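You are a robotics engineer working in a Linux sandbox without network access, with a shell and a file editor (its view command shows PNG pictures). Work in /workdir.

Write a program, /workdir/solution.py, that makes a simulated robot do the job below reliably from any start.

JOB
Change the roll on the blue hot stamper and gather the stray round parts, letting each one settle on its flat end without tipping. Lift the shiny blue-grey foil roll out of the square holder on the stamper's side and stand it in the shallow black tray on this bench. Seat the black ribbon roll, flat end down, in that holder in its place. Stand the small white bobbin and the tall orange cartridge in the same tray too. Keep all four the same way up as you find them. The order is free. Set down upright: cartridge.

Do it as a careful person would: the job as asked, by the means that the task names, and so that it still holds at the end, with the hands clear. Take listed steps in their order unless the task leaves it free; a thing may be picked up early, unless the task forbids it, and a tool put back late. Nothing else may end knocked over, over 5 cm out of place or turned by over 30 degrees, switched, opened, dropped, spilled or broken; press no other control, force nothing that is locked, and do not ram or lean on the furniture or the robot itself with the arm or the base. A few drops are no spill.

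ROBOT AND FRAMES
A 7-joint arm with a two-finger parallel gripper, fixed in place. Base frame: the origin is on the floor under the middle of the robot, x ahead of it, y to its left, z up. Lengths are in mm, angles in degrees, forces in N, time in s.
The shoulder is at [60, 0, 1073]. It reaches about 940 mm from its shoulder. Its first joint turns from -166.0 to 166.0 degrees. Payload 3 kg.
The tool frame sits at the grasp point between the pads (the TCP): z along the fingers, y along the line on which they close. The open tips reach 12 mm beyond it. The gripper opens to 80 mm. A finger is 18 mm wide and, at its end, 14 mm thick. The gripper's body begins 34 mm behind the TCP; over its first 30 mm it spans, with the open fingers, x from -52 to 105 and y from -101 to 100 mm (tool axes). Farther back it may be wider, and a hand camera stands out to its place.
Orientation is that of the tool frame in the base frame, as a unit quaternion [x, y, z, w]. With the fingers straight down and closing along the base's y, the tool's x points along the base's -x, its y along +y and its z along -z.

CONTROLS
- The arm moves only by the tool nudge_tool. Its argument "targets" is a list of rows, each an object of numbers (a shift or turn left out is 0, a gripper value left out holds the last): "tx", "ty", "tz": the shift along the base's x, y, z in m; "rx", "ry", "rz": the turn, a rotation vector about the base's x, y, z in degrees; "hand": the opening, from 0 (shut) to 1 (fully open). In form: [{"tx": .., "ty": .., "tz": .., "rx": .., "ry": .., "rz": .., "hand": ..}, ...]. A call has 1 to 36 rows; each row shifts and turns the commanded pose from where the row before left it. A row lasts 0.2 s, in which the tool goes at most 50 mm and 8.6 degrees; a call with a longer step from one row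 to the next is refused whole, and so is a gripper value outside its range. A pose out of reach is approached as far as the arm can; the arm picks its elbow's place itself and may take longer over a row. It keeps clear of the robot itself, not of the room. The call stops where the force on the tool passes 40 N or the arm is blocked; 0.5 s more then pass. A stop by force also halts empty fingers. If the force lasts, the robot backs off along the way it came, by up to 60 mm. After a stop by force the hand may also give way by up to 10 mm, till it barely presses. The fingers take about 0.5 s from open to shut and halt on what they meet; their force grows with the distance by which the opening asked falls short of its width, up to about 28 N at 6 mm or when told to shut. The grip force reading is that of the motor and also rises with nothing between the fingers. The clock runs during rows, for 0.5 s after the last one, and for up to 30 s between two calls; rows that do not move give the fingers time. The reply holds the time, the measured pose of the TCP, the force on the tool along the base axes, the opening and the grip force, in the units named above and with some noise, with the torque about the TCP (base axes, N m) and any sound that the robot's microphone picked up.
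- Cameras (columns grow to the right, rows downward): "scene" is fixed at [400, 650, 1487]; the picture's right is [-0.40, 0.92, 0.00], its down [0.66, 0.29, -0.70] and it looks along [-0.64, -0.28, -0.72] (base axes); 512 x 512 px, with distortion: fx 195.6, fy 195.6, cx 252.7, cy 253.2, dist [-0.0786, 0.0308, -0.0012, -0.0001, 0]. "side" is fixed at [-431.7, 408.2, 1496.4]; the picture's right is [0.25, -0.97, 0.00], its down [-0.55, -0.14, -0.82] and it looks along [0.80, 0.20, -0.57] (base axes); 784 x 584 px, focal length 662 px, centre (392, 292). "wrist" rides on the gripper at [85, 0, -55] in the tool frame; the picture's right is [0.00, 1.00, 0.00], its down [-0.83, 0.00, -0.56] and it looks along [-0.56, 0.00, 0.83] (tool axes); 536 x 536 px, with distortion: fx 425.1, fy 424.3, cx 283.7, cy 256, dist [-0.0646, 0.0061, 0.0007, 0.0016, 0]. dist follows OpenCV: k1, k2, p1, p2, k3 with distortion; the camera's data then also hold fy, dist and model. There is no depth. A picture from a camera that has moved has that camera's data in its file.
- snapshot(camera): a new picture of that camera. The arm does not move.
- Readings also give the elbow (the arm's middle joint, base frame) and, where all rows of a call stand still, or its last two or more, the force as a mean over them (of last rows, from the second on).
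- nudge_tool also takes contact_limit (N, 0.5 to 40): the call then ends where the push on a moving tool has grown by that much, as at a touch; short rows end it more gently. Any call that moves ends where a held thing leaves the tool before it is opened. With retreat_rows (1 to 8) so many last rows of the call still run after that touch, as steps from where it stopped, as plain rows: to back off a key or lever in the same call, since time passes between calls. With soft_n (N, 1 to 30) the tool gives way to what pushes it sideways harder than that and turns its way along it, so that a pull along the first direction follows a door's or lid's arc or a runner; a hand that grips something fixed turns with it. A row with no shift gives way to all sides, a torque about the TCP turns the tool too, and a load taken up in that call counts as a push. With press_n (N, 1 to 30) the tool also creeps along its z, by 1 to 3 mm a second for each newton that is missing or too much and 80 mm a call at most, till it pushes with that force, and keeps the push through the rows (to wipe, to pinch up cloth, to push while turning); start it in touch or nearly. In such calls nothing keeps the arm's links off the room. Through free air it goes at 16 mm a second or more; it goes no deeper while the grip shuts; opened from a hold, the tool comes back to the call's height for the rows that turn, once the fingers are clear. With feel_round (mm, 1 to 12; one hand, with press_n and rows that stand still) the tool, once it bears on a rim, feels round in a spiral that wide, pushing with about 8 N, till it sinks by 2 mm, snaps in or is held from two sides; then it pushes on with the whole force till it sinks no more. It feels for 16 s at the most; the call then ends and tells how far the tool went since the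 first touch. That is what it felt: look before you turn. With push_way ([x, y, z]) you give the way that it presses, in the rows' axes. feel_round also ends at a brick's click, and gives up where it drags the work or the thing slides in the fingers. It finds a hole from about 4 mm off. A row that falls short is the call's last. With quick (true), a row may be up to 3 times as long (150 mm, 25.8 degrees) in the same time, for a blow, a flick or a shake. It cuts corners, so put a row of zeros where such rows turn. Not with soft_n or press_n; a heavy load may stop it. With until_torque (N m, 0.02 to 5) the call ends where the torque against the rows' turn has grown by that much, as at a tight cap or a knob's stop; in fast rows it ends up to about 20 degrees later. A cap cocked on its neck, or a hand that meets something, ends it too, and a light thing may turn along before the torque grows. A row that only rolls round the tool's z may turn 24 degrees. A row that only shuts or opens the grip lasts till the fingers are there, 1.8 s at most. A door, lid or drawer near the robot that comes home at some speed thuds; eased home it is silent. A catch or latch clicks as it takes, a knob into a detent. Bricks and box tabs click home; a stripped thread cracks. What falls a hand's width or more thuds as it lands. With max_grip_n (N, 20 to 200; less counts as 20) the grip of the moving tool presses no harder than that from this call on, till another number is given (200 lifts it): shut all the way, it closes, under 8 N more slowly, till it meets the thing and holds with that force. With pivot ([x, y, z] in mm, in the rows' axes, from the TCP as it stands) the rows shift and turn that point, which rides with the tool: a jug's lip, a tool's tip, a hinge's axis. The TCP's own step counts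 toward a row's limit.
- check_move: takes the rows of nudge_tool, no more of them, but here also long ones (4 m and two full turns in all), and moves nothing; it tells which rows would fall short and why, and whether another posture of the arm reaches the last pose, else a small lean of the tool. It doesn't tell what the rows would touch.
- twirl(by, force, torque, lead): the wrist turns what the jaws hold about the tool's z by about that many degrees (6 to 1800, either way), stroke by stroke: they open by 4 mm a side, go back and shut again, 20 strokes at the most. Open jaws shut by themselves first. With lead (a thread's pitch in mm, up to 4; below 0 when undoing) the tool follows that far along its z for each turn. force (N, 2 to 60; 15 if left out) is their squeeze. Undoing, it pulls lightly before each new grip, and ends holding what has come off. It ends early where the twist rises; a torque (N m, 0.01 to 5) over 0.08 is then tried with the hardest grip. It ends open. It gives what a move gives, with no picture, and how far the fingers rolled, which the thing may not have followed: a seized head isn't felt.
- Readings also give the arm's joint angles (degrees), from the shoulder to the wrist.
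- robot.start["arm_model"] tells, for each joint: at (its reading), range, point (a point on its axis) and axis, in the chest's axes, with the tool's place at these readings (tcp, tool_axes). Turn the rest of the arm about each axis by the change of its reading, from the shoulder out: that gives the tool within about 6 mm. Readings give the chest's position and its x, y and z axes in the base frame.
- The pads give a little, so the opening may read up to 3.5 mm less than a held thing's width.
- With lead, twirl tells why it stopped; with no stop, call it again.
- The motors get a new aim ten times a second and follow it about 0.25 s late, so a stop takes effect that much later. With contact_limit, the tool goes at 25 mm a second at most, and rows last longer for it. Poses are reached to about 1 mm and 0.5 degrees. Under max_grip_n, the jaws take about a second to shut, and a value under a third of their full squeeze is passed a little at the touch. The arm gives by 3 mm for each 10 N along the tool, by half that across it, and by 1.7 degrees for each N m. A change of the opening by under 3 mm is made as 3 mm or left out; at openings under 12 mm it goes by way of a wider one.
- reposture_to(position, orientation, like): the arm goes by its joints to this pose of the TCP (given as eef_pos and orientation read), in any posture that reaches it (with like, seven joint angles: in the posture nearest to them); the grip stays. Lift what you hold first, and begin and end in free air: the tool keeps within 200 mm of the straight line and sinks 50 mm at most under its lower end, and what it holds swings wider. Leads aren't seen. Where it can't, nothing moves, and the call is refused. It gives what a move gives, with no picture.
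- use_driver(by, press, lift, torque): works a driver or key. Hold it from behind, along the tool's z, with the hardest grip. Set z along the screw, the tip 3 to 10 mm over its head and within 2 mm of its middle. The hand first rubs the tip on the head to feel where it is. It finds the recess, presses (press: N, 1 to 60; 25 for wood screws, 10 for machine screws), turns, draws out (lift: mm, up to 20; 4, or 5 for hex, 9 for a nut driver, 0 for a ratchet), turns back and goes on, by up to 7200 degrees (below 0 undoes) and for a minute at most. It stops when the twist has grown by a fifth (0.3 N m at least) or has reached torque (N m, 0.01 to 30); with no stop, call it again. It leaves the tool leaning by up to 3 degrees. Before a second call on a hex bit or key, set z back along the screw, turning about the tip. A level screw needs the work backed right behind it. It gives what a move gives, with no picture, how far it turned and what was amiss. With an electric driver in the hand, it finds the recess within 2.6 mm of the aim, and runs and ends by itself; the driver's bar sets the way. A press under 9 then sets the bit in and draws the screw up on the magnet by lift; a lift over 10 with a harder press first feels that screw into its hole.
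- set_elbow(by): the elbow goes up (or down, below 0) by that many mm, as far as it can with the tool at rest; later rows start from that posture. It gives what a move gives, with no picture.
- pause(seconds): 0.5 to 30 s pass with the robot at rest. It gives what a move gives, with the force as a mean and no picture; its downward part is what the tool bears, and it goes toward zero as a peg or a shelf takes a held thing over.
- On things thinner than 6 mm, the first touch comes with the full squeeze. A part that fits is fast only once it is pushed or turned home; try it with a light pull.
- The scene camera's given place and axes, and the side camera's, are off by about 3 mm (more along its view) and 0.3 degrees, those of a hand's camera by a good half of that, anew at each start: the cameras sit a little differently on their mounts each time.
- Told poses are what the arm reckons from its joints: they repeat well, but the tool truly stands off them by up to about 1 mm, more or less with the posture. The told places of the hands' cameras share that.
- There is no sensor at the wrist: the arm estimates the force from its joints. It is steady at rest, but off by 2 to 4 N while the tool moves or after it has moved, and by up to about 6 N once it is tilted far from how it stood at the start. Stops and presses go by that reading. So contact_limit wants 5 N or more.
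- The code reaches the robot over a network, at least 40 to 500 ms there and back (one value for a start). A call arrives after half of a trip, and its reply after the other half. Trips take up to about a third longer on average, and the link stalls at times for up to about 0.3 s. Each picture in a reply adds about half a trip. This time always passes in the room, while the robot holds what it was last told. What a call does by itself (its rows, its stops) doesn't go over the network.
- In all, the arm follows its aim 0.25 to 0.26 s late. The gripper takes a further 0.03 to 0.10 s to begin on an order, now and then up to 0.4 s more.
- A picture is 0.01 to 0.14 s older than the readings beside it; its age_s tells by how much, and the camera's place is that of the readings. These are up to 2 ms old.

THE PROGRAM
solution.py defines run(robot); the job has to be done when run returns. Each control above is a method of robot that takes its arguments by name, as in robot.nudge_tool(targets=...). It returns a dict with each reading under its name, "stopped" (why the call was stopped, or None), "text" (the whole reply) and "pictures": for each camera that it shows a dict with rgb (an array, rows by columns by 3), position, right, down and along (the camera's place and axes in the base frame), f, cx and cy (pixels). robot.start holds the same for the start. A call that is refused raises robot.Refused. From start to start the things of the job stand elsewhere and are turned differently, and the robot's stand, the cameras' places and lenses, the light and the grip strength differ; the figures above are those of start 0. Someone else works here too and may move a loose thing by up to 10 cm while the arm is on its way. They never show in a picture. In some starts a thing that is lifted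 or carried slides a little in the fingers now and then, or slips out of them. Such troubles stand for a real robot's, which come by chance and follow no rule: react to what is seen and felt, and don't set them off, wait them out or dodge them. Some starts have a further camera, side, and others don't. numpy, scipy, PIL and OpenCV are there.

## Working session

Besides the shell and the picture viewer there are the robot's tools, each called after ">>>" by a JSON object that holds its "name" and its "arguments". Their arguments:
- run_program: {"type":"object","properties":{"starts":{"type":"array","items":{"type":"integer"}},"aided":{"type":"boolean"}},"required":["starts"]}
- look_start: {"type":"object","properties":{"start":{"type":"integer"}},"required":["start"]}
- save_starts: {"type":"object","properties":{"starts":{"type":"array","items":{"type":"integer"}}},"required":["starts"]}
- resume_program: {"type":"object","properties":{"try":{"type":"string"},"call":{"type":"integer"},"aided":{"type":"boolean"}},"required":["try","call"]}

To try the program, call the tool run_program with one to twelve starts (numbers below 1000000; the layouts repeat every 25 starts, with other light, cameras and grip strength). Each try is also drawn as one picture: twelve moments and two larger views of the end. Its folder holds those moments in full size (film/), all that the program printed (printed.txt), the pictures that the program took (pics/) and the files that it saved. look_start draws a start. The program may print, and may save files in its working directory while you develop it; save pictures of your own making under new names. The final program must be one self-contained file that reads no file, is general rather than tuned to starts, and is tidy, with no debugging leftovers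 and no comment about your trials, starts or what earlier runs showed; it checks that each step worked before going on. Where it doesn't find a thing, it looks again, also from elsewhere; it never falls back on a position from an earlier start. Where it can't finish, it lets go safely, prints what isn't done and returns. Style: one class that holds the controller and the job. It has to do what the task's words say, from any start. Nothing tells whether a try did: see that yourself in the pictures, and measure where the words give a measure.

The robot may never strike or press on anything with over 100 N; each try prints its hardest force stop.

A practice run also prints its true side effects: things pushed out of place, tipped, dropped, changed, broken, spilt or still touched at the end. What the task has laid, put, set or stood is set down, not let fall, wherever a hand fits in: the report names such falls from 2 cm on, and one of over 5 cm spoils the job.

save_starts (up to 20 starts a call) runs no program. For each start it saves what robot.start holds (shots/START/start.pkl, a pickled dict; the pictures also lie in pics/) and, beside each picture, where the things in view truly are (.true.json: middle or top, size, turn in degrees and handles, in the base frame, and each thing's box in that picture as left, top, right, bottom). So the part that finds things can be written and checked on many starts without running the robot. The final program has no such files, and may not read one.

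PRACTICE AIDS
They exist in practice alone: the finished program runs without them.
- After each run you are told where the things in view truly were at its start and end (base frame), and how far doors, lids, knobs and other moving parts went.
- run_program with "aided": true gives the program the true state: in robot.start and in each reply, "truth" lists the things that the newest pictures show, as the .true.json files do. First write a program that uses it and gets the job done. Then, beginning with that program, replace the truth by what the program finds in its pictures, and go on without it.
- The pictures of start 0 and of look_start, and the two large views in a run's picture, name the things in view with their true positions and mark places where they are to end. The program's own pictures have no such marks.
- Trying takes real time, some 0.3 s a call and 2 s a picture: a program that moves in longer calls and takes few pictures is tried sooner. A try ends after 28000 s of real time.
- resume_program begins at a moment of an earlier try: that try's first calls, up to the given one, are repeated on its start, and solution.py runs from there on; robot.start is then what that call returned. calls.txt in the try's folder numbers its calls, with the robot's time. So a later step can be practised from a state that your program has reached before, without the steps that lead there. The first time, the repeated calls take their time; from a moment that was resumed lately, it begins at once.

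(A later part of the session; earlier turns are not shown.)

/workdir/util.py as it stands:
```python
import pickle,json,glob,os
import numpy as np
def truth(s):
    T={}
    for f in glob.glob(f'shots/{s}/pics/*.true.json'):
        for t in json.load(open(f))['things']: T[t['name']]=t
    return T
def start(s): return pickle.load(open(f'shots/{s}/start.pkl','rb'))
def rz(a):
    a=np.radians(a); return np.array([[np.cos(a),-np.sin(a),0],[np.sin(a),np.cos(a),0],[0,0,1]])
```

View /tmp/m.png

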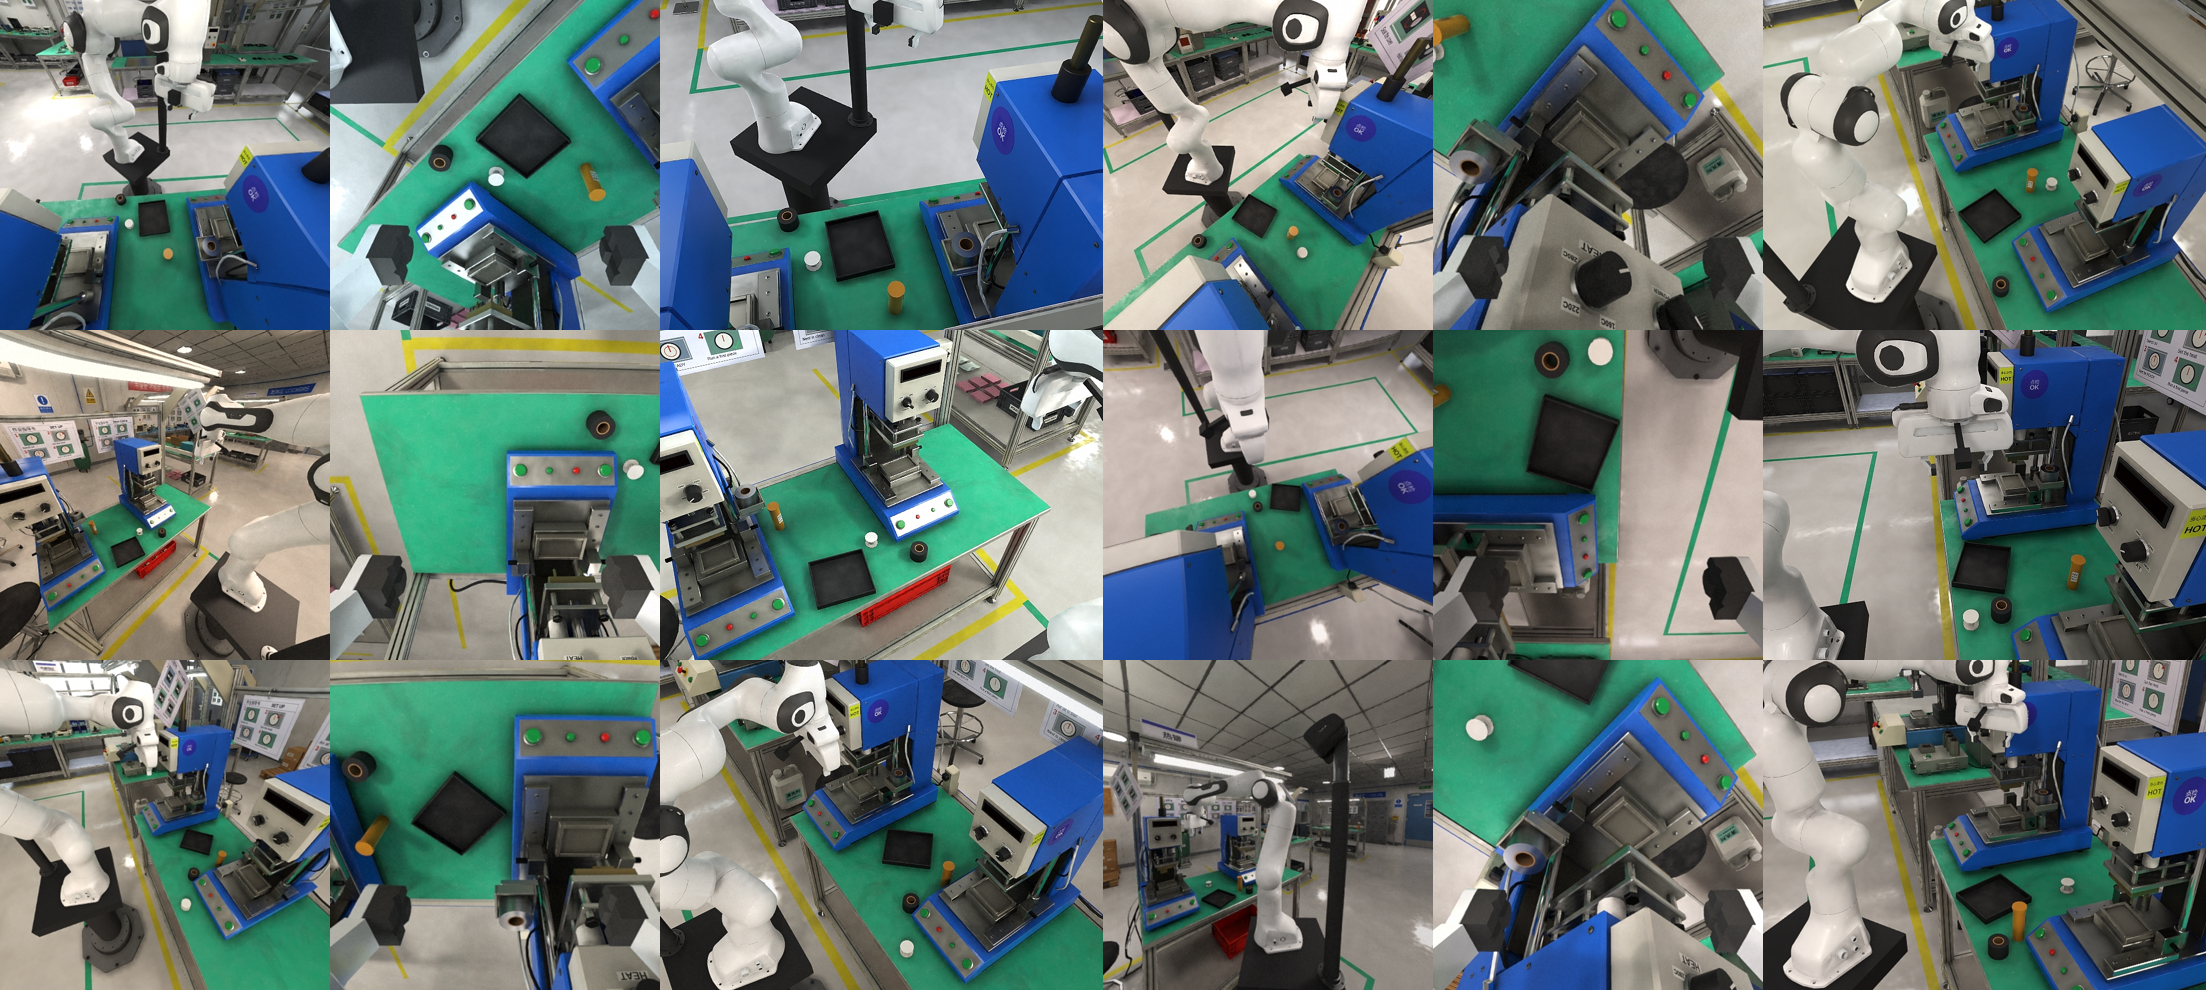

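```bash
cd /workdir; cat >> util.py <<'E'
import cv2
def cell(s):
    h=truth(s).get('hot stamper foil holder')
    return np.array([h['top'][0],h['top'][1],0.]),rz(h['yaw'])
def toS(pic,o,R):
    p=dict(pic); p['position']=R.T@(np.array(pic['position'],float)-o)
    for k in ('right','down','along'): p[k]=R.T@np.array(pic[k],float)
    return p
def proj(p,X):
    X=np.asarray(X,float)-p['position']
    z=X@p['along']; zz=np.where(np.abs(z)<1e-6,1e-6,z); x=X@p['right']/zz; y=X@p['down']/zz
    k=p.get('dist'); 
    if k is not None:
        r2=x*x+y*y; g=1+k[0]*r2+k[1]*r2*r2+k[4]*r2**3
        x,y=x*g+2*k[2]*x*y+k[3]*(r2+2*x*x), y*g+k[2]*(r2+2*y*y)+2*k[3]*x*y
        z=np.where(r2>3.5,-1,z)
    return np.stack([p['f']*x+p['cx'],p.get('fy',p['f'])*y+p['cy']],-1),z
def ray(p,uv):
    uv=np.asarray(uv,float).reshape(-1,1,2)
    K=np.array([[p['f'],0,p['cx']],[0,p.get('fy',p['f']),p['cy']],[0,0,1]])
    d=np.array(p['dist'],float) if p.get('dist') is not None else np.zeros(5)
    n=cv2.undistortPointsIter(uv,K,d,None,None,(3,40,1e-7)).reshape(-1,2)
    v=n[:,:1]*p['right']+n[:,1:]*p['down']+p['along']
    return v/np.linalg.norm(v,axis=1,keepdims=True)
def picS(s,c):
    return toS(start(s)['pictures'][c],*cell(s))
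def hit(p,uv,axis,val):
    v=ray(p,uv); t=(val-p['position'][axis])/v[:,axis]
    return p['position']+v*t[:,None]
def tri(obs):
    A=np.zeros((3,3));b=np.zeros(3)
    for p,uv in obs:
        v=ray(p,uv)[0];M=np.eye(3)-np.outer(v,v);A+=M;b+=M@p['position']
    return np.linalg.solve(A,b)
E
python3 -c "
from util import *
for s in range(40):
    p=picS(s,'side'); q=picS(s,'scene'); w=picS(s,'wrist'); o,R=cell(s); e=R.T@(np.array(start(s)['eef_pos'])-o)
    print(s,'side',p['position'].round().astype(int),p['along'].round(1),int(p['f']),'scene',q['position'].round().astype(int),'tcp',e.round().astype(int))
"
```

```text
0 side [-164 -756 1496] [ 0.4  0.7 -0.6] 661 scene [ 253    3 1487] tcp [  56 -431 1274]
1 side [ 237  344 1656] [-0.1 -0.7 -0.7] 694 scene [ 153   52 1489] tcp [  56 -382 1231]
2 side [-206 -852 1453] [ 0.4  0.8 -0.5] 649 scene [  82 -231 1487] tcp [ 385 -228 1259]
3 side [  -2 -740 1661] [ 0.3  0.6 -0.7] 611 scene [ -20 -740 1487] tcp [ 614 -384 1259]
4 side [ 833 -626 1909] [-0.5  0.4 -0.7] 720 scene [ 680 -470 1487] tcp [  18 -291 1200]
5 side [ 759 -482 1506] [-0.8  0.3 -0.6] 624 scene [-220 -590 1327] tcp [ 392 -154 1285]
6 side [ 141  346 1668] [ 0.  -0.6 -0.8] 602 scene [ 639 -938 1487] tcp [ 440 -416 1211]
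7 side [ 933 -528 1954] [-0.6  0.2 -0.8] 704 scene [ 351   -4 1487] tcp [ -46 -205 1216]
8 side [ 660 -451 1703] [-0.6  0.2 -0.8] 549 scene [-180 -888 1327] tcp [ -19 -411 1195]
9 side [1088 -541 1613] [-0.8  0.3 -0.5] 802 scene [ 780 -690 1487] tcp [ -18 -432 1265]
10 side [  56  298 1684] [ 0.1 -0.6 -0.8] 563 scene [ 303   53 1487] tcp [ 194 -433 1265]
11 side [ 802 -348 1498] [-0.8  0.1 -0.6] 590 scene [ 280  -40 1486] tcp [ 259 -295 1187]
12 side [ -51 -847 1542] [ 0.3  0.8 -0.6] 682 scene [ 353  103 1327] tcp [ 266 -161 1192]
13 side [1161 -568 1585] [-0.8  0.3 -0.5] 802 scene [ -264 -1114  1327] tcp [  29 -183 1197]
14 side [-178 -713 1593] [ 0.4  0.6 -0.7] 744 scene [1216 -761 1487] tcp [ 248 -451 1260]
15 side [-169 -658 1621] [ 0.4  0.6 -0.7] 732 scene [ -70 -590 1327] tcp [  75 -231 1266]
16 side [ 375 -875 1466] [-0.2  0.8 -0.5] 576 scene [  280 -1240  1487] tcp [  -9 -195 1196]
17 side [ 856 -383 1623] [-0.7  0.2 -0.7] 519 scene [ 204   52 1487] tcp [ 203 -159 1183]
18 side [ -92 -613 1652] [ 0.4  0.6 -0.7] 802 scene [ 226  -25 1487] tcp [ 132 -318 1242]
19 side [ 177  372 1732] [-0.  -0.6 -0.8] 802 scene [  30 -590 1327] tcp [ 311 -244 1247]
20 side [ 743 -512 1679] [-0.6  0.4 -0.7] 503 scene [-370 -740 1327] tcp [ -82 -417 1199]
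21 side [ -99 -607 1723] [ 0.4  0.5 -0.8] 686 scene [ -70 -690 1487] tcp [ 550 -324 1258]
22 side [ 699 -263 1717] [-0.6  0.1 -0.8] 535 scene [ 153    2 1487] tcp [ -25 -353 1242]
23 side [ -79 -848 1469] [ 0.3  0.8 -0.5] 678 scene [ -70 -370 1487] tcp [ 540 -162 1253]
24 side [ -44 -591 1719] [ 0.3  0.5 -0.8] 772 scene [  80 -370 1487] tcp [ 516 -185 1208]
25 side [-113 -631 1630] [ 0.4  0.6 -0.7] 718 scene [ 112 -351 1487] tcp [ 536 -266 1254]
26 side [ 873 -489 1448] [-0.8  0.3 -0.5] 572 scene [  11 -301 1489] tcp [ 437 -325 1245]
27 side [ 727 -436 1609] [-0.7  0.2 -0.6] 670 scene [ -38 -351 1327] tcp [ 229 -277 1188]
28 side [ -264 -1235  1668] [ 0.3  0.8 -0.5] 802 scene [-170 -740 1487] tcp [ 133 -630 1286]
29 side [ 860 -229 1557] [-0.8  0.1 -0.6] 536 scene [ 680 -640 1487] tcp [  36 -267 1192]
30 side [ 348  303 1661] [-0.3 -0.5 -0.8] 616 scene [-220 -590 1327] tcp [ 279 -217 1234]
31 side [ 733 -837 1830] [-0.5  0.6 -0.7] 780 scene [ 767 -810 1487] tcp [ -21 -358 1276]
32 side [ 842 -527 1551] [-0.7  0.3 -0.6] 510 scene [ 351   -4 1487] tcp [ 161 -255 1181]
33 side [ 803 -536 1580] [-0.7  0.2 -0.6] 567 scene [ -165 -1114  1487] tcp [ -49 -506 1279]
34 side [1084 -488 1644] [-0.8  0.2 -0.5] 802 scene [ 780 -520 1487] tcp [ 195 -245 1288]
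35 side [ 308  334 1687] [-0.2 -0.6 -0.8] 532 scene [ 409  -53 1487] tcp [ -10 -433 1283]
36 side [ 390  337 1589] [-0.4 -0.6 -0.7] 642 scene [ 280  -40 1487] tcp [   6 -356 1228]
37 side [-165 -750 1575] [ 0.4  0.7 -0.6] 738 scene [ 226  -25 1487] tcp [ 317 -286 1228]
38 side [1050 -687 1672] [-0.8  0.4 -0.5] 796 scene [ -158 -1008  1487] tcp [ 247 -291 1263]
39 side [  38 -906 1487] [ 0.2  0.8 -0.5] 642 scene [ 382 -181 1487] tcp [ 256 -392 1234]
```

```bash
cd /workdir; cat > ortho.py <<'E'
from util import *
def ortho(p,axis,val,r0,r1,sc=1.0,grid=50):
    ax=[a for a in range(3) if a!=axis]
    u=np.arange(r0[0],r0[1],1/sc); v=np.arange(r1[1],r1[0],-1/sc)
    U,V=np.meshgrid(u,v); X=np.zeros(U.shape+(3,)); X[...,axis]=val; X[...,ax[0]]=U; X[...,ax[1]]=V
    uv,z=proj(p,X); uv[z<=0]=-10
    im=cv2.remap(p['rgb'],uv[...,0].astype('f4'),uv[...,1].astype('f4'),cv2.INTER_CUBIC)
    if grid:
        ov=im.copy()
        for g in range(int(np.ceil(r0[0]/grid))*grid,r0[1],grid):
            x=int((g-r0[0])*sc); cv2.line(ov,(x,0),(x,im.shape[0]),(255,255,0),1); cv2.putText(im,str(g),(x+2,10),0,.35,(255,0,0),1);cv2.putText(ov,str(g),(x+2,10),0,.35,(255,0,0),1)
        for g in range(int(np.ceil(r1[0]/grid))*grid,r1[1],grid):
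            y=int((r1[1]-g)*sc); cv2.line(ov,(0,y),(im.shape[1],y),(255,255,0),1); cv2.putText(im,str(g),(2,y-2),0,.35,(255,0,0),1);cv2.putText(ov,str(g),(2,y-2),0,.35,(255,0,0),1)
        im=cv2.addWeighted(im,.7,ov,.3,0)
    return im
def save(im,f='/tmp/m.png'): cv2.imwrite(f,np.ascontiguousarray(im[...,::-1]))
E
python3 -c "
from ortho import *
ims=[start(s)['pictures']['side']['rgb'] for s in (26,13,28,19)]
save(np.vstack([np.hstack(ims[:2]),np.hstack(ims[2:])]))
"
```

```text
(no output)
```

View /tmp/m.png

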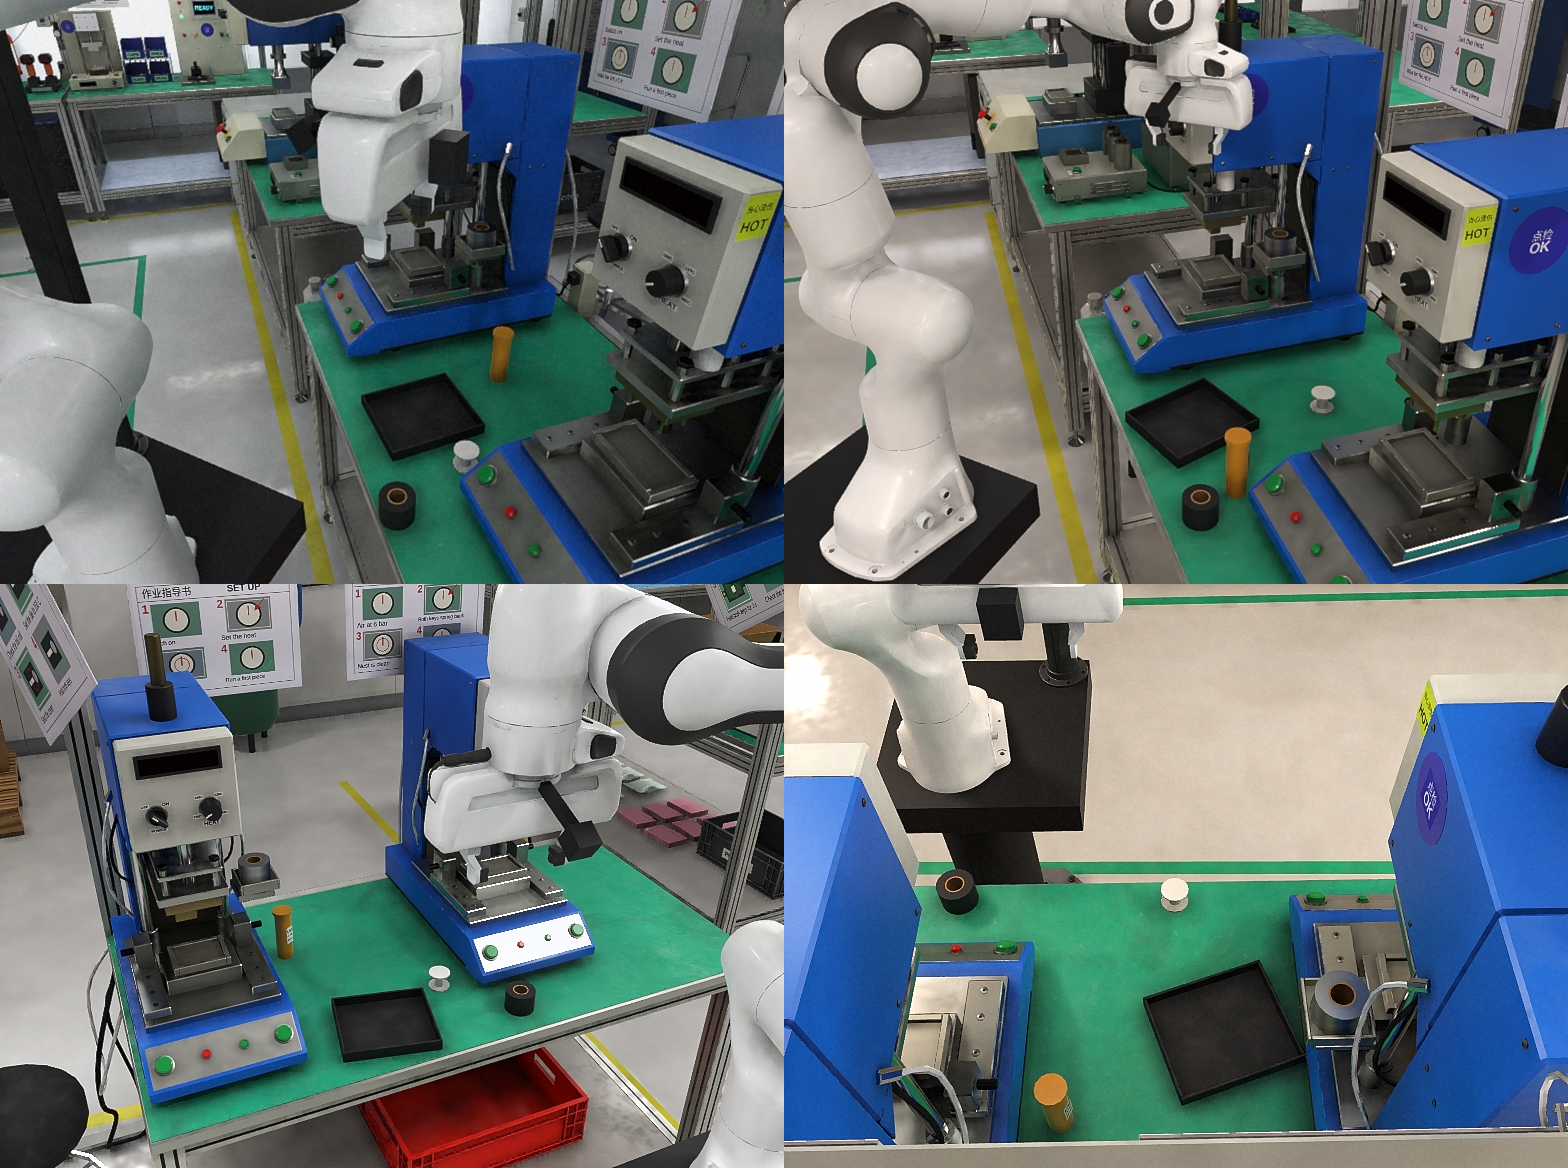

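```bash
cd /workdir; cat >> ortho.py <<'E'
import functools
@functools.lru_cache(None)
def allpics():
    out=[]
    for s in range(40):
        d=start(s)['pictures']; o,R=cell(s)
        for c in d: out.append((s,c,toS(d[c],o,R)))
    return out
def stack(ps,axis,val,r0,r1,sc=1.0):
    A=np.array([ortho(p,axis,val,r0,r1,sc,0) for p in ps]).astype('f4')
    A[(A.sum(-1)==0)]=np.nan
    return A
def grid(im,r0,r1,sc,g0=50):
    im=np.ascontiguousarray(im); ov=im.copy()
    for g in range(int(np.ceil(r0[0]/g0))*g0,r0[1],g0):
        x=int((g-r0[0])*sc); cv2.line(ov,(x,0),(x,im.shape[0]),(255,255,0),1)
        for k in (im,ov): cv2.putText(k,str(g),(x+2,10),0,.35,(255,0,0),1)
    for g in range(int(np.ceil(r1[0]/g0))*g0,r1[1],g0):
        y=int((r1[1]-g)*sc); cv2.line(ov,(0,y),(im.shape[1],y),(255,255,0),1)
        for k in (im,ov): cv2.putText(k,str(g),(2,y-2),0,.35,(255,0,0),1)
    return cv2.addWeighted(im,.72,ov,.28,0)
def med(ps,axis,val,r0,r1,sc=1.0,g=50):
    import warnings
    with warnings.catch_warnings():
        warnings.simplefilter('ignore')
        m=np.nan_to_num(np.nanmedian(stack(ps,axis,val,r0,r1,sc),0)).astype('u1')
    return grid(m,r0,r1,sc,g) if g else m
E
python3 -c "
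from ortho import *
P=[p for s,c,p in allpics() if c=='side' and p['position'][0]>600]
a=med(P,0,-42,(-350,350),(700,1550),1.0)
P=[p for s,c,p in allpics() if c=='side' and p['position'][1]<-500]
b=med(P,1,-150,(-350,700),(700,1550),1.0)
save(np.hstack([a,b]))
P=[p for s,c,p in allpics()]
save(med(P,2,743,(-400,1150),(-450,450),1.0),'/tmp/m2.png')
"
```

```text
bash:  1224 Killed                     python3 -c "
from ortho import *
P=[p for s,c,p in allpics() if c=='side' and p['position'][0]>600]
a=med(P,0,-42,(-350,350),(700,1550),1.0)
P=[p for s,c,p in allpics() if c=='side' and p['position'][1]<-500]
b=med(P,1,-150,(-350,700),(700,1550),1.0)
save(np.hstack([a,b]))
P=[p for s,c,p in allpics()]
save(med(P,2,743,(-400,1150),(-450,450),1.0),'/tmp/m2.png')
"
```

View /tmp/m.png

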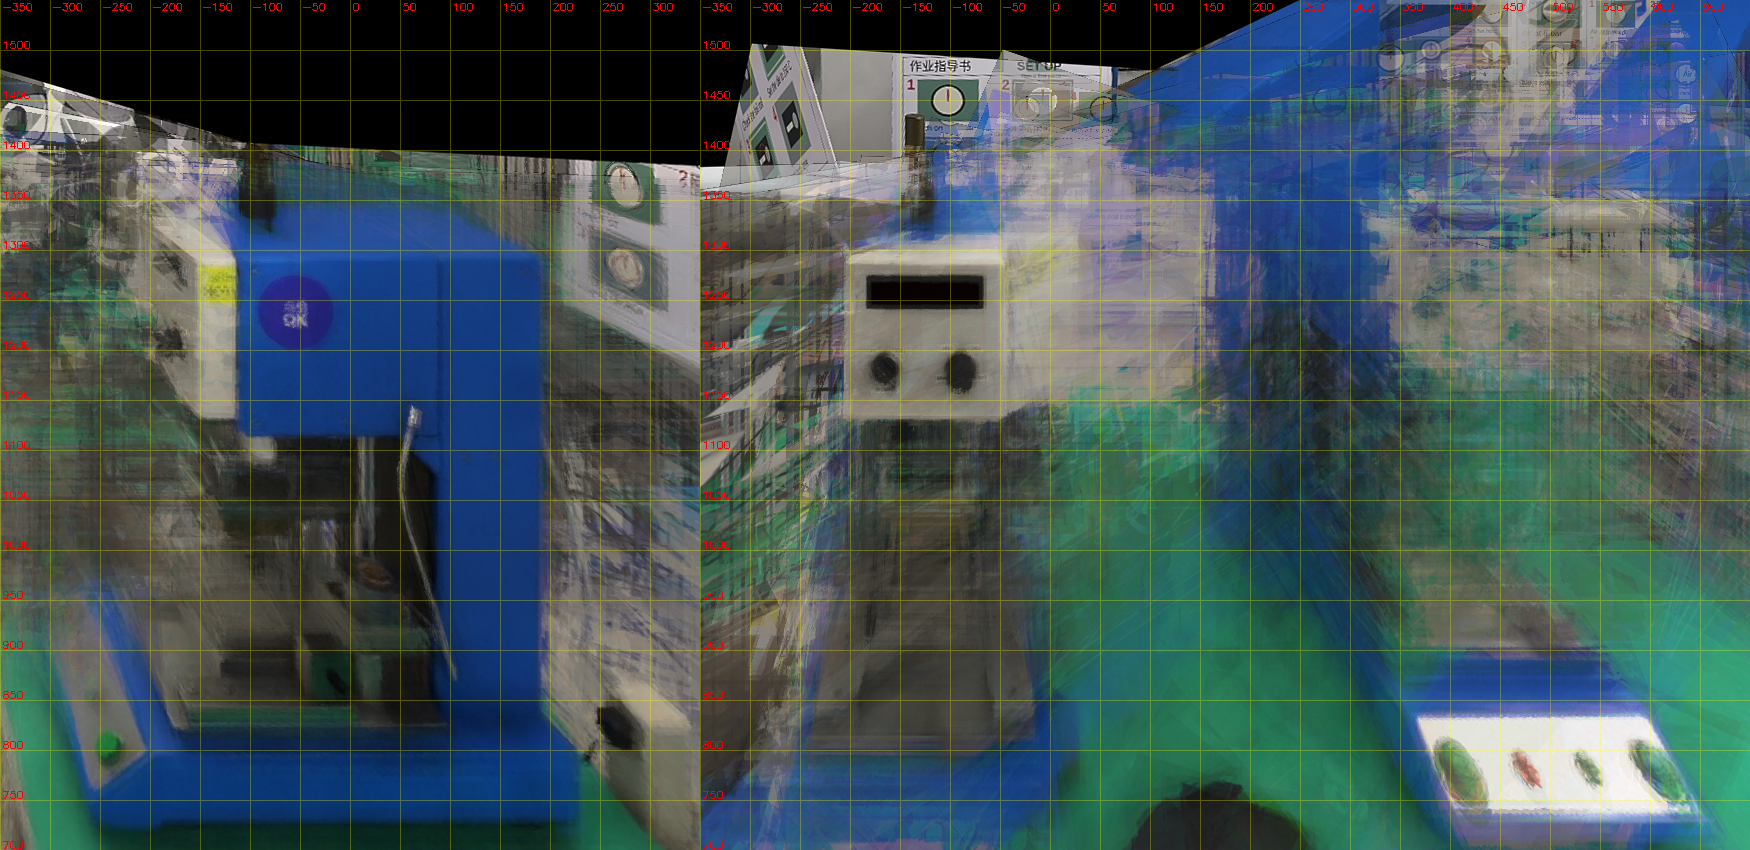

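View /tmp/m2.png

```text
The path /tmp/m2.png does not exist. Please provide a valid path.
```

```bash
cd /workdir; free -m; cat /sys/fs/cgroup/memory.max; cat >> ortho.py <<'E'
def med(ps,axis,val,r0,r1,sc=1.0,g=50):
    A=np.array([ortho(p,axis,val,r0,r1,sc,0) for p in ps])
    out=np.zeros(A.shape[1:],'u1')
    for i in range(A.shape[1]):
        a=A[:,i]; ok=a.any(-1); n=ok.sum(0)
        s=np.sort(a,0); idx=np.minimum(len(ps)-1,len(ps)-n+n//2)
        out[i]=s[idx,np.arange(a.shape[1])]
    return grid(out,r0,r1,sc,g) if g else out
E
python3 -c "
from ortho import *
P=[p for s,c,p in allpics()]
a=med(P,2,743,(-400,1100),(-450,400),0.7)
b=med(P,2,820,(-400,1100),(-450,400),0.7)
save(np.vstack([a,b]),'/tmp/m2.png')
"
```

```text
               total        used        free      shared  buff/cache   available
Mem:            3984         241        3836          13          61        3743
Swap:              0           0           0cat: /sys/fs/cgroup/memory.max: No such file or directory
```

View /tmp/m2.png

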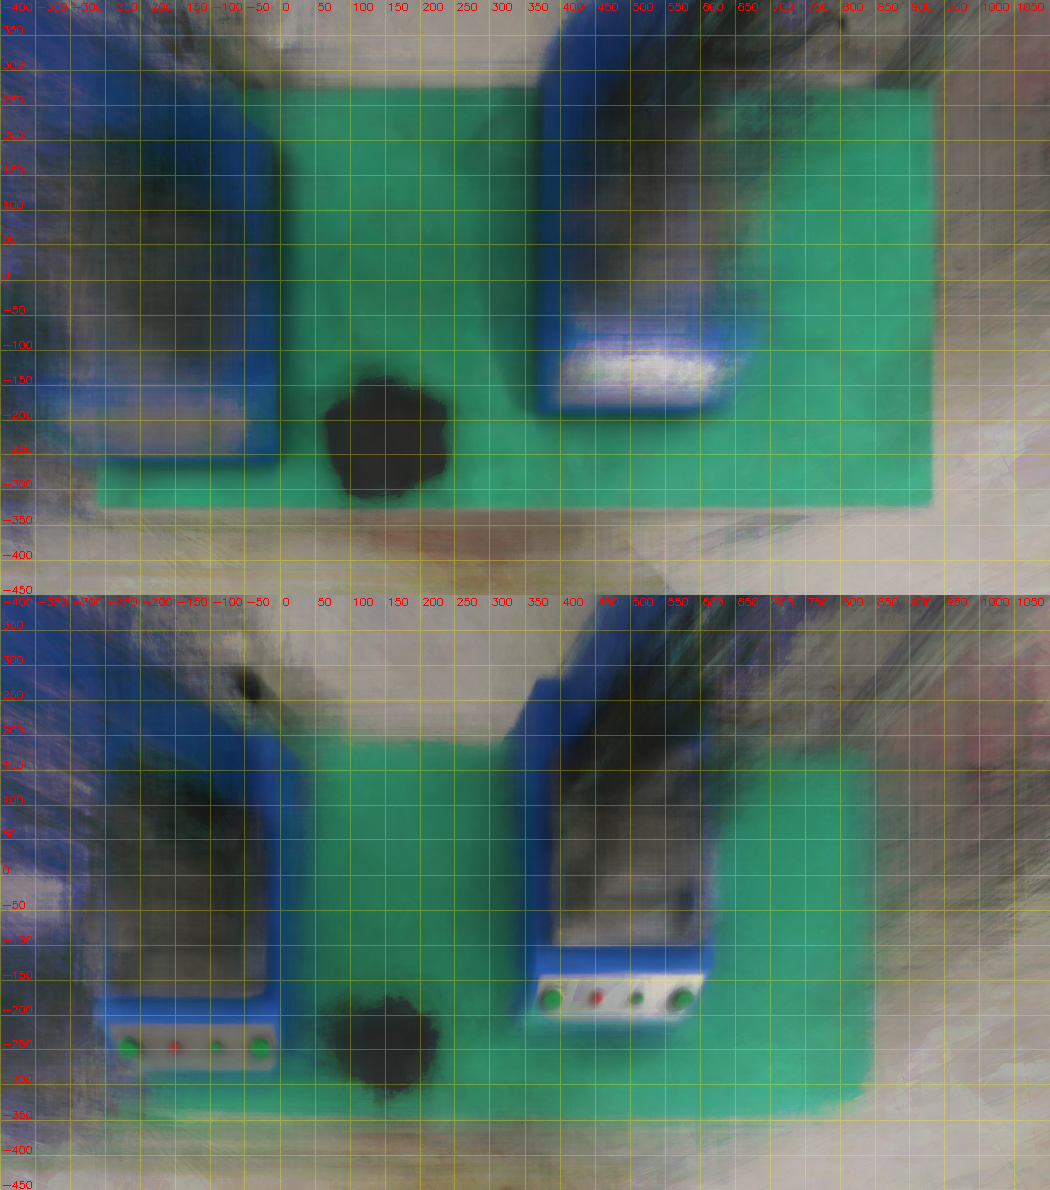

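```bash
cd /workdir; cat > explore_base.py <<'E'
import numpy as np, pickle
from scipy.spatial.transform import Rotation as Rot
def rz(a):
    a=np.radians(a); return np.array([[np.cos(a),-np.sin(a),0],[np.sin(a),np.cos(a),0],[0,0,1]])
def tool(camaz,lean):
    # camera side points along azimuth camaz; positive lean tips the hand's back toward that side
    D=np.array([[1,0,0],[0,-1,0],[0,0,-1.]])
    return rz(camaz)@Rot.from_euler('y',lean,degrees=True).as_matrix()@D
class X:
    def __init__(s,robot):
        s.r=robot; s.last=robot.start; s.log=[]
        h=[t for t in robot.start['truth'] if t['name']=='hot stamper foil holder'][0]
        s.o=np.array([h['top'][0],h['top'][1],0.]); s.R=rz(h['yaw'])
    def note(s,tag,r):
        s.last=r; s.log.append((tag,r))
        print(tag,'t',r['time_s'],'S',(s.R.T@(np.array(r['eef_pos'])-s.o)).round(1),'q',r['joint angles'],'F',r['force'],'w',r['grip_width'],r['grasp_force'],r['stopped'],list(r.get('pictures',{})))
        return r
    def go(s,p,R,step=40,hand=None,**k):
        p=s.R@np.array(p,float)+s.o; R=s.R@R
        d=p-s.last['eef_pos']; w=Rot.from_matrix(R@Rot.from_quat(s.last['orientation']).as_matrix().T).as_rotvec(degrees=True)
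        n=int(max(1,np.ceil(np.linalg.norm(d)/step),np.ceil(np.linalg.norm(w)/7)))
        row=dict(zip(['tx','ty','tz','rx','ry','rz'],map(float,list(d/n/1000)+list(w/n))))
        if hand is not None: row['hand']=hand
        return s.note('go',s.r.nudge_tool(targets=[row]*n,**k))
    def snap(s,c='wrist'): return s.note('snap',s.r.snapshot(camera=c))
    def done(s): pickle.dump((s.o,s.R,s.log),open('log.pkl','wb'))
E
cat explore_base.py > solution.py; cat >> solution.py <<'E'
def run(robot):
    x=X(robot)
    print(robot.start.keys())
    try:
        r=x.go([250,-300,1250],tool(-90,0)); print(r['text'])
        x.snap('side')
        x.go([200,-250,1100],tool(-90,0)); x.snap()
        x.go([200,-150,1100],tool(-45,10)); x.snap()
        x.go([150,-50,1080],tool(-20,25)); x.snap()
        x.go([80,0,1060],tool(0,30)); x.snap(); x.snap('side');x.snap('scene')
        x.go([60,0,1010],tool(0,35)); x.snap(); x.snap('side')
        x.go([80,-80,1040],tool(-45,35)); x.snap(); x.snap('side')
        x.go([90,-60,960],tool(-30,40)); x.snap(); x.snap('side')
        x.go([150,0,950],tool(0,30)); x.snap()
        x.go([150,0,950],tool(0,30),hand=0.5); x.snap();x.snap('side')
        x.go([200,-100,950],tool(-90,0),hand=0); x.snap();x.snap('side')
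        print(x.last['text'])
        r=robot.check_move(targets=[{'tx':0.6}]); print(r)
        r=x.note('elbow',robot.set_elbow(by=-60)); print(r['text'])
        x.go([200,-200,1100],tool(-90,0),hand=1)
    finally: x.done()
E
```

```text
(no output)
```

>>> {"name": "run_program", "arguments": {"starts": [5], "aided": true}}

```text
start 5: the program crashed; ended at 3 s after 2 calls; force stops 0; side effects: none; picture: runs/003_start5/film.png
truly, at the start (base frame, mm): foil roll middle [640.0, 280.0, 983.0], turned -90.0 degrees; tray middle [413.0, 152.0, 754.0], turned 121.0 degrees; ribbon roll middle [556.0, -47.0, 763.0], turned 51.0 degrees; hot stamper foil holder top [640.0, 280.0, 963.0], turned -90.0 degrees; bobbin middle [641.0, 61.0, 759.0], turned -115.0 degrees; glue cartridge middle [753.0, 59.0, 796.0], turned 135.0 degrees; hot staker power switch middle [548.0, -165.0, 1183.0], turned to 0.0 degrees (shut 0.0, open 90.0); hot staker heat dial middle [547.0, -241.0, 1183.0], turned to -0.0 degrees (shut 0.0, open 240.0); hot staker hot head middle [660.0, -207.0, 1034.0], slid to -0.0 (shut 0.0, open 74.0); daily check instruction sleeve middle [916.0, -155.0, 1327.0], turned to 0.0 degrees (shut -2.0, open 50.0)
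truly, at the end (base frame, mm): foil roll middle [640.0, 280.0, 983.0], turned -90.0 degrees; tray middle [413.0, 152.0, 754.0], turned 121.0 degrees; ribbon roll middle [556.0, -47.0, 763.0], turned 51.0 degrees; hot stamper foil holder top [640.0, 280.0, 963.0], turned -90.0 degrees; bobbin middle [641.0, 61.0, 759.0], turned -115.0 degrees; glue cartridge middle [753.0, 59.0, 796.0], turned 135.0 degrees; hot staker power switch middle [548.0, -165.0, 1183.0], turned to 0.0 degrees (shut 0.0, open 90.0); hot staker heat dial middle [547.0, -241.0, 1183.0], turned to -0.0 degrees (shut 0.0, open 240.0); hot stamper heat dial middle [477.0, 369.0, 1183.0], turned to 0.0 degrees (shut 0.0, open 240.0); hot stamper power switch middle [478.0, 445.0, 1183.0], turned to 0.0 degrees (shut 0.0, open 90.0)
truly, parts that move: hot staker power switch turns from 0 (shut) to 90 (open) degrees: 0 at the start, 0 to 0 on the way, 0 at the end; hot staker heat dial turns from 0 (shut) to 240 (open) degrees: -0 at the start, -0 to -0 on the way, -0 at the end; hot staker hot head slides from 0 (shut) to 74 (open) mm: -0 at the start, -0 to -0 on the way, -0 at the end; daily check instruction sleeve turns from -2 (shut) to 50 (open) degrees: 0 at the start, 0 to 0 on the way, 0 at the end; hot stamper heat dial turns from 0 (shut) to 240 (open) degrees: 0 at the start, 0 to 0 on the way, 0 at the end; hot stamper power switch turns from 0 (shut) to 90 (open) degrees: 0 at the start, 0 to 0 on the way, 0 at the end
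dict_keys(['stopped', 'text', 'time_s', 'eef_pos', 'orientation', 'force', 'ft_torque', 'grip_width', 'grasp_force', 'joint angles', 'elbow', 'chest position', 'chest axes', 'truth', 'pictures', 'arm_model'])
go t 2.0 S [ 250.2 -300.4 1249.3] q [-6.2, -49.3, 7.2, 134.1, 5.4, 94.9, -0.9] F [0.8, -0.6, -0.9] w 79.9 0.0 None []
time_s: 2.0
eef_pos: [339.6, 29.8, 1249.3]
orientation: [0.001, 1.0, -0.002, 0.001]
force: [0.8, -0.6, -0.9]
ft_torque: [0.07, 0.05, 0.07]
grip_width: 79.9
grasp_force: 0.0
joint angles: [-6.2, -49.3, 7.2, 134.1, 5.4, 94.9, -0.9]
elbow: [-124.2, 31.1, 1340.9]
joints allow a turn about the tool's z of: [10.0, -300.0]
chest position: [-0.0, -0.1, 1073.1]
chest axes: [[1.0, 0.0, 0.0], [0.0, 1.0, 0.0], [0.0, 0.0, 1.0]]
Traceback (most recent call last):
  File "solution.py", line 32, in run
    x.snap('side')
    ~~~~~~^^^^^^^^
  File "solution.py", line 25, in snap
    def snap(s,c='wrist'): return s.note('snap',s.r.snapshot(camera=c))
                                  ~~~~~~^^^^^^^^^^^^^^^^^^^^^^^^^^^^^^^
  File "solution.py", line 16, in note
    print(tag,'t',r['time_s'],'S',(s.R.T@(np.array(r['eef_pos'])-s.o)).round(1),'q',r['joint angles'],'F',r['force'],'w',r['grip_width'],r['grasp_force'],r['stopped'],list(r.get('pictures',{})))
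                  ~^^^^^^^^^^
KeyError: 'time_s'
```

```bash
cd /workdir; python3 - <<'E'
s=open('explore_base.py').read()
s=s.replace("""    def snap(s,c='wrist'): return s.note('snap',s.r.snapshot(camera=c))""","""    def snap(s,c='wrist'):
        r=s.r.snapshot(camera=c); r['at']=s.last; s.log.append(('snap',r)); return r""")
open('explore_base.py','w').write(s)
E
cat explore_base.py > solution.py; cat >> solution.py <<'E'
def run(robot):
    x=X(robot)
    try:
        r=x.go([250,-300,1250],tool(-90,0))
        r=x.snap('side'); print(r.keys(), r['text'])
        for a in (30,90,150,-60,-120,-180): print(a,robot.check_move(targets=[{'rz':a}]))
        x.go([200,-250,1100],tool(-90,0)); x.snap()
        x.go([200,-150,1100],tool(-45,10)); x.snap()
        x.go([150,-50,1080],tool(-20,25)); x.snap()
        x.go([80,0,1060],tool(0,30)); x.snap(); x.snap('side');x.snap('scene')
        x.go([60,0,1010],tool(0,35)); x.snap(); x.snap('side')
        x.go([80,-80,1040],tool(-45,35)); x.snap(); x.snap('side')
        x.go([90,-60,960],tool(-30,40)); x.snap(); x.snap('side')
        x.go([150,0,950],tool(0,30)); x.snap()
        x.go([150,0,950],tool(0,30),hand=0.5); x.snap();x.snap('side')
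        x.go([200,-100,950],tool(-90,0),hand=0); x.snap();x.snap('side')
        print(x.last['text'])
        r=robot.check_move(targets=[{'tx':0.6}]); print(r)
        r=x.note('elbow',robot.set_elbow(by=-60)); print(r['text'])
        x.go([200,-200,1100],tool(-90,0),hand=1)
    finally: x.done()
E
```

```text
(no output)
```

>>> {"name": "run_program", "arguments": {"starts": [5], "aided": true}}

```text
start 5: the program ran to its end; ended at 39 s after 38 calls; force stops 0; side effects: none; picture: runs/004_start5/film.png
truly, at the start (base frame, mm): foil roll middle [640.0, 280.0, 983.0], turned -90.0 degrees; tray middle [413.0, 152.0, 754.0], turned 121.0 degrees; ribbon roll middle [556.0, -47.0, 763.0], turned 51.0 degrees; hot stamper foil holder top [640.0, 280.0, 963.0], turned -90.0 degrees; bobbin middle [641.0, 61.0, 759.0], turned -115.0 degrees; glue cartridge middle [753.0, 59.0, 796.0], turned 135.0 degrees; hot staker power switch middle [548.0, -165.0, 1183.0], turned to 0.0 degrees (shut 0.0, open 90.0); hot staker heat dial middle [547.0, -241.0, 1183.0], turned to -0.0 degrees (shut 0.0, open 240.0); hot staker hot head middle [660.0, -207.0, 1034.0], slid to -0.0 (shut 0.0, open 74.0); daily check instruction sleeve middle [916.0, -155.0, 1327.0], turned to 0.0 degrees (shut -2.0, open 50.0)
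truly, at the end (base frame, mm): foil roll middle [640.0, 280.0, 983.0], turned -90.0 degrees; tray middle [413.0, 152.0, 754.0], turned 121.0 degrees; ribbon roll middle [556.0, -47.0, 763.0], turned 51.0 degrees; hot stamper foil holder top [640.0, 280.0, 963.0], turned -90.0 degrees; bobbin middle [641.0, 61.0, 759.0], turned -115.0 degrees; glue cartridge middle [753.0, 59.0, 796.0], turned 135.0 degrees; hot staker power switch middle [548.0, -165.0, 1183.0], turned to 0.0 degrees (shut 0.0, open 90.0); hot stamper heat dial middle [477.0, 369.0, 1183.0], turned to 0.0 degrees (shut 0.0, open 240.0); hot staker left start button middle [465.0, -110.0, 813.0], slid to -0.0 (shut 0.0, open 5.0); hot staker heat dial middle [547.0, -241.0, 1183.0], turned to -0.0 degrees (shut 0.0, open 240.0); hot stamper hot head middle [589.0, 404.0, 1032.0], slid to -0.0 (shut 0.0, open 76.0); hot staker hot head middle [660.0, -207.0, 1034.0], slid to -0.0 (shut 0.0, open 74.0); hot stamper right start button middle [395.0, 310.0, 813.0], slid to -0.0 (shut 0.0, open 5.0); hot stamper power switch middle [478.0, 445.0, 1183.0], turned to 0.0 degrees (shut 0.0, open 90.0)
truly, parts that move: hot staker power switch turns from 0 (shut) to 90 (open) degrees: 0 at the start, 0 to 0 on the way, 0 at the end; hot staker heat dial turns from 0 (shut) to 240 (open) degrees: -0 at the start, -0 to -0 on the way, -0 at the end; hot staker hot head slides from 0 (shut) to 74 (open) mm: -0 at the start, -0 to -0 on the way, -0 at the end; daily check instruction sleeve turns from -2 (shut) to 50 (open) degrees: 0 at the start, 0 to 0 on the way, 0 at the end; hot stamper heat dial turns from 0 (shut) to 240 (open) degrees: 0 at the start, 0 to 0 on the way, 0 at the end; hot stamper power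 switch turns from 0 (shut) to 90 (open) degrees: 0 at the start, 0 to 0 on the way, 0 at the end; hot staker left start button slides from 0 (shut) to 5 (open) mm: -0 at the start, -0 to -0 on the way, -0 at the end; hot stamper right start button slides from 0 (shut) to 5 (open) mm: -0 at the start, -0 to -0 on the way, -0 at the end
 [37.0, 37.0, 106.0], 'yaw': 135.0, 'tilt': 0, 'foot_top_z': [743.0, 849.0]}, {'name': 'hot staker left start button', 'centre': [465.0, -110.0, 813.0], 'handles': [[462.0, -110.0, 817.0]], 'moves': 'slides', 'axis': [0.63, 0.0, -0.78], 'now': -0.0, 'shut_open': [0.0, 5.0]}, {'name': 'hot stamper right start button', 'centre': [395.0, 310.0, 813.0], 'handles': [[392.0, 310.0, 817.0]], 'moves': 'slides', 'axis': [0.63, 0.0, -0.78], 'now': -0.0, 'shut_open': [0.0, 5.0]}, {'name': 'hot staker hot head', 'centre': [660.0, -207.0, 1034.0], 'moves': 'slides', 'axis': [0.0, 0.0, -1.0], 'now': -0.0, 'shut_open': [0.0, 74.0]}, {'name': 'hot stamper hot head', 'centre': [589.0, 404.0, 1032.0], 'moves': 'slides', 'axis': [0.0, 0.0, -1.0], 'now': -0.0, 'shut_open': [0.0, 76.0]}, {'name': 'hot staker power switch', 'centre': [548.0, -165.0, 1183.0], 'handles': [[544.0, -165.0, 1183.0]], 'moves': 'turns', 'axis': [1.0, 0.0, 0.0], 'pivot': [560.0, -165.0, 1183.0], 'now': 0.0, 'shut_open': [0.0, 90.0]}, {'name': 'hot stamper heat dial', 'centre': [477.0, 369.0, 1183.0], 'handles': [[474.0, 369.0, 1183.0]], 'moves': 'turns', 'axis': [1.0, 0.0, 0.0], 'pivot': [490.0, 369.0, 1183.0], 'now': 0.0, 'shut_open': [0.0, 240.0]}, {'name': 'hot staker heat dial', 'centre': [547.0, -241.0, 1183.0], 'handles': [[544.0, -241.0, 1183.0]], 'moves': 'turns', 'axis': [1.0, 0.0, 0.0], 'pivot': [560.0, -241.0, 1183.0], 'now': -0.0, 'shut_open': [0.0, 240.0]}, {'name': 'hot staker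 right start button', 'centre': [465.0, -300.0, 813.0], 'handles': [[462.0, -300.0, 817.0]], 'moves': 'slides', 'axis': [0.63, 0.0, -0.78], 'now': -0.0, 'shut_open': [0.0, 5.0]}, {'name': 'hot stamper power switch', 'centre': [478.0, 445.0, 1183.0], 'handles': [[474.0, 445.0, 1183.0]], 'moves': 'turns', 'axis': [1.0, 0.0, 0.0], 'pivot': [490.0, 445.0, 1183.0], 'now': 0.0, 'shut_open': [0.0, 90.0]}], 'pictures': {}}
elbow t 37.1 S [199.5 -99.9 949.6] q [101.0, -36.3, -89.5, 135.3, -46.3, 55.4, 42.5] F [0.9, -0.7, -1.1] w 0.0 21.6 None []
time_s: 37.1
eef_pos: [540.1, 80.5, 949.6]
orientation: [0.002, 1.0, -0.002, 0.001]
force: [0.9, -0.7, -1.1]
ft_torque: [0.13, -0.02, 0.0]
grip_width: 0.0
grasp_force: 21.6
joint angles: [101.0, -36.3, -89.5, 135.3, -46.3, 55.4, 42.5]
elbow: [176.9, -167.1, 1328.1]
chest position: [0.1, -0.2, 1073.1]
chest axes: [[1.0, 0.0, 0.0], [0.0, 1.0, 0.0], [0.0, 0.0, 1.0]]
go t 38.9 S [ 199.8 -199.9 1099.9] q [74.5, -50.9, -50.8, 141.2, -37.8, 79.0, 44.7] F [0.8, -0.2, -1.4] w 79.9 0.1 None []
```

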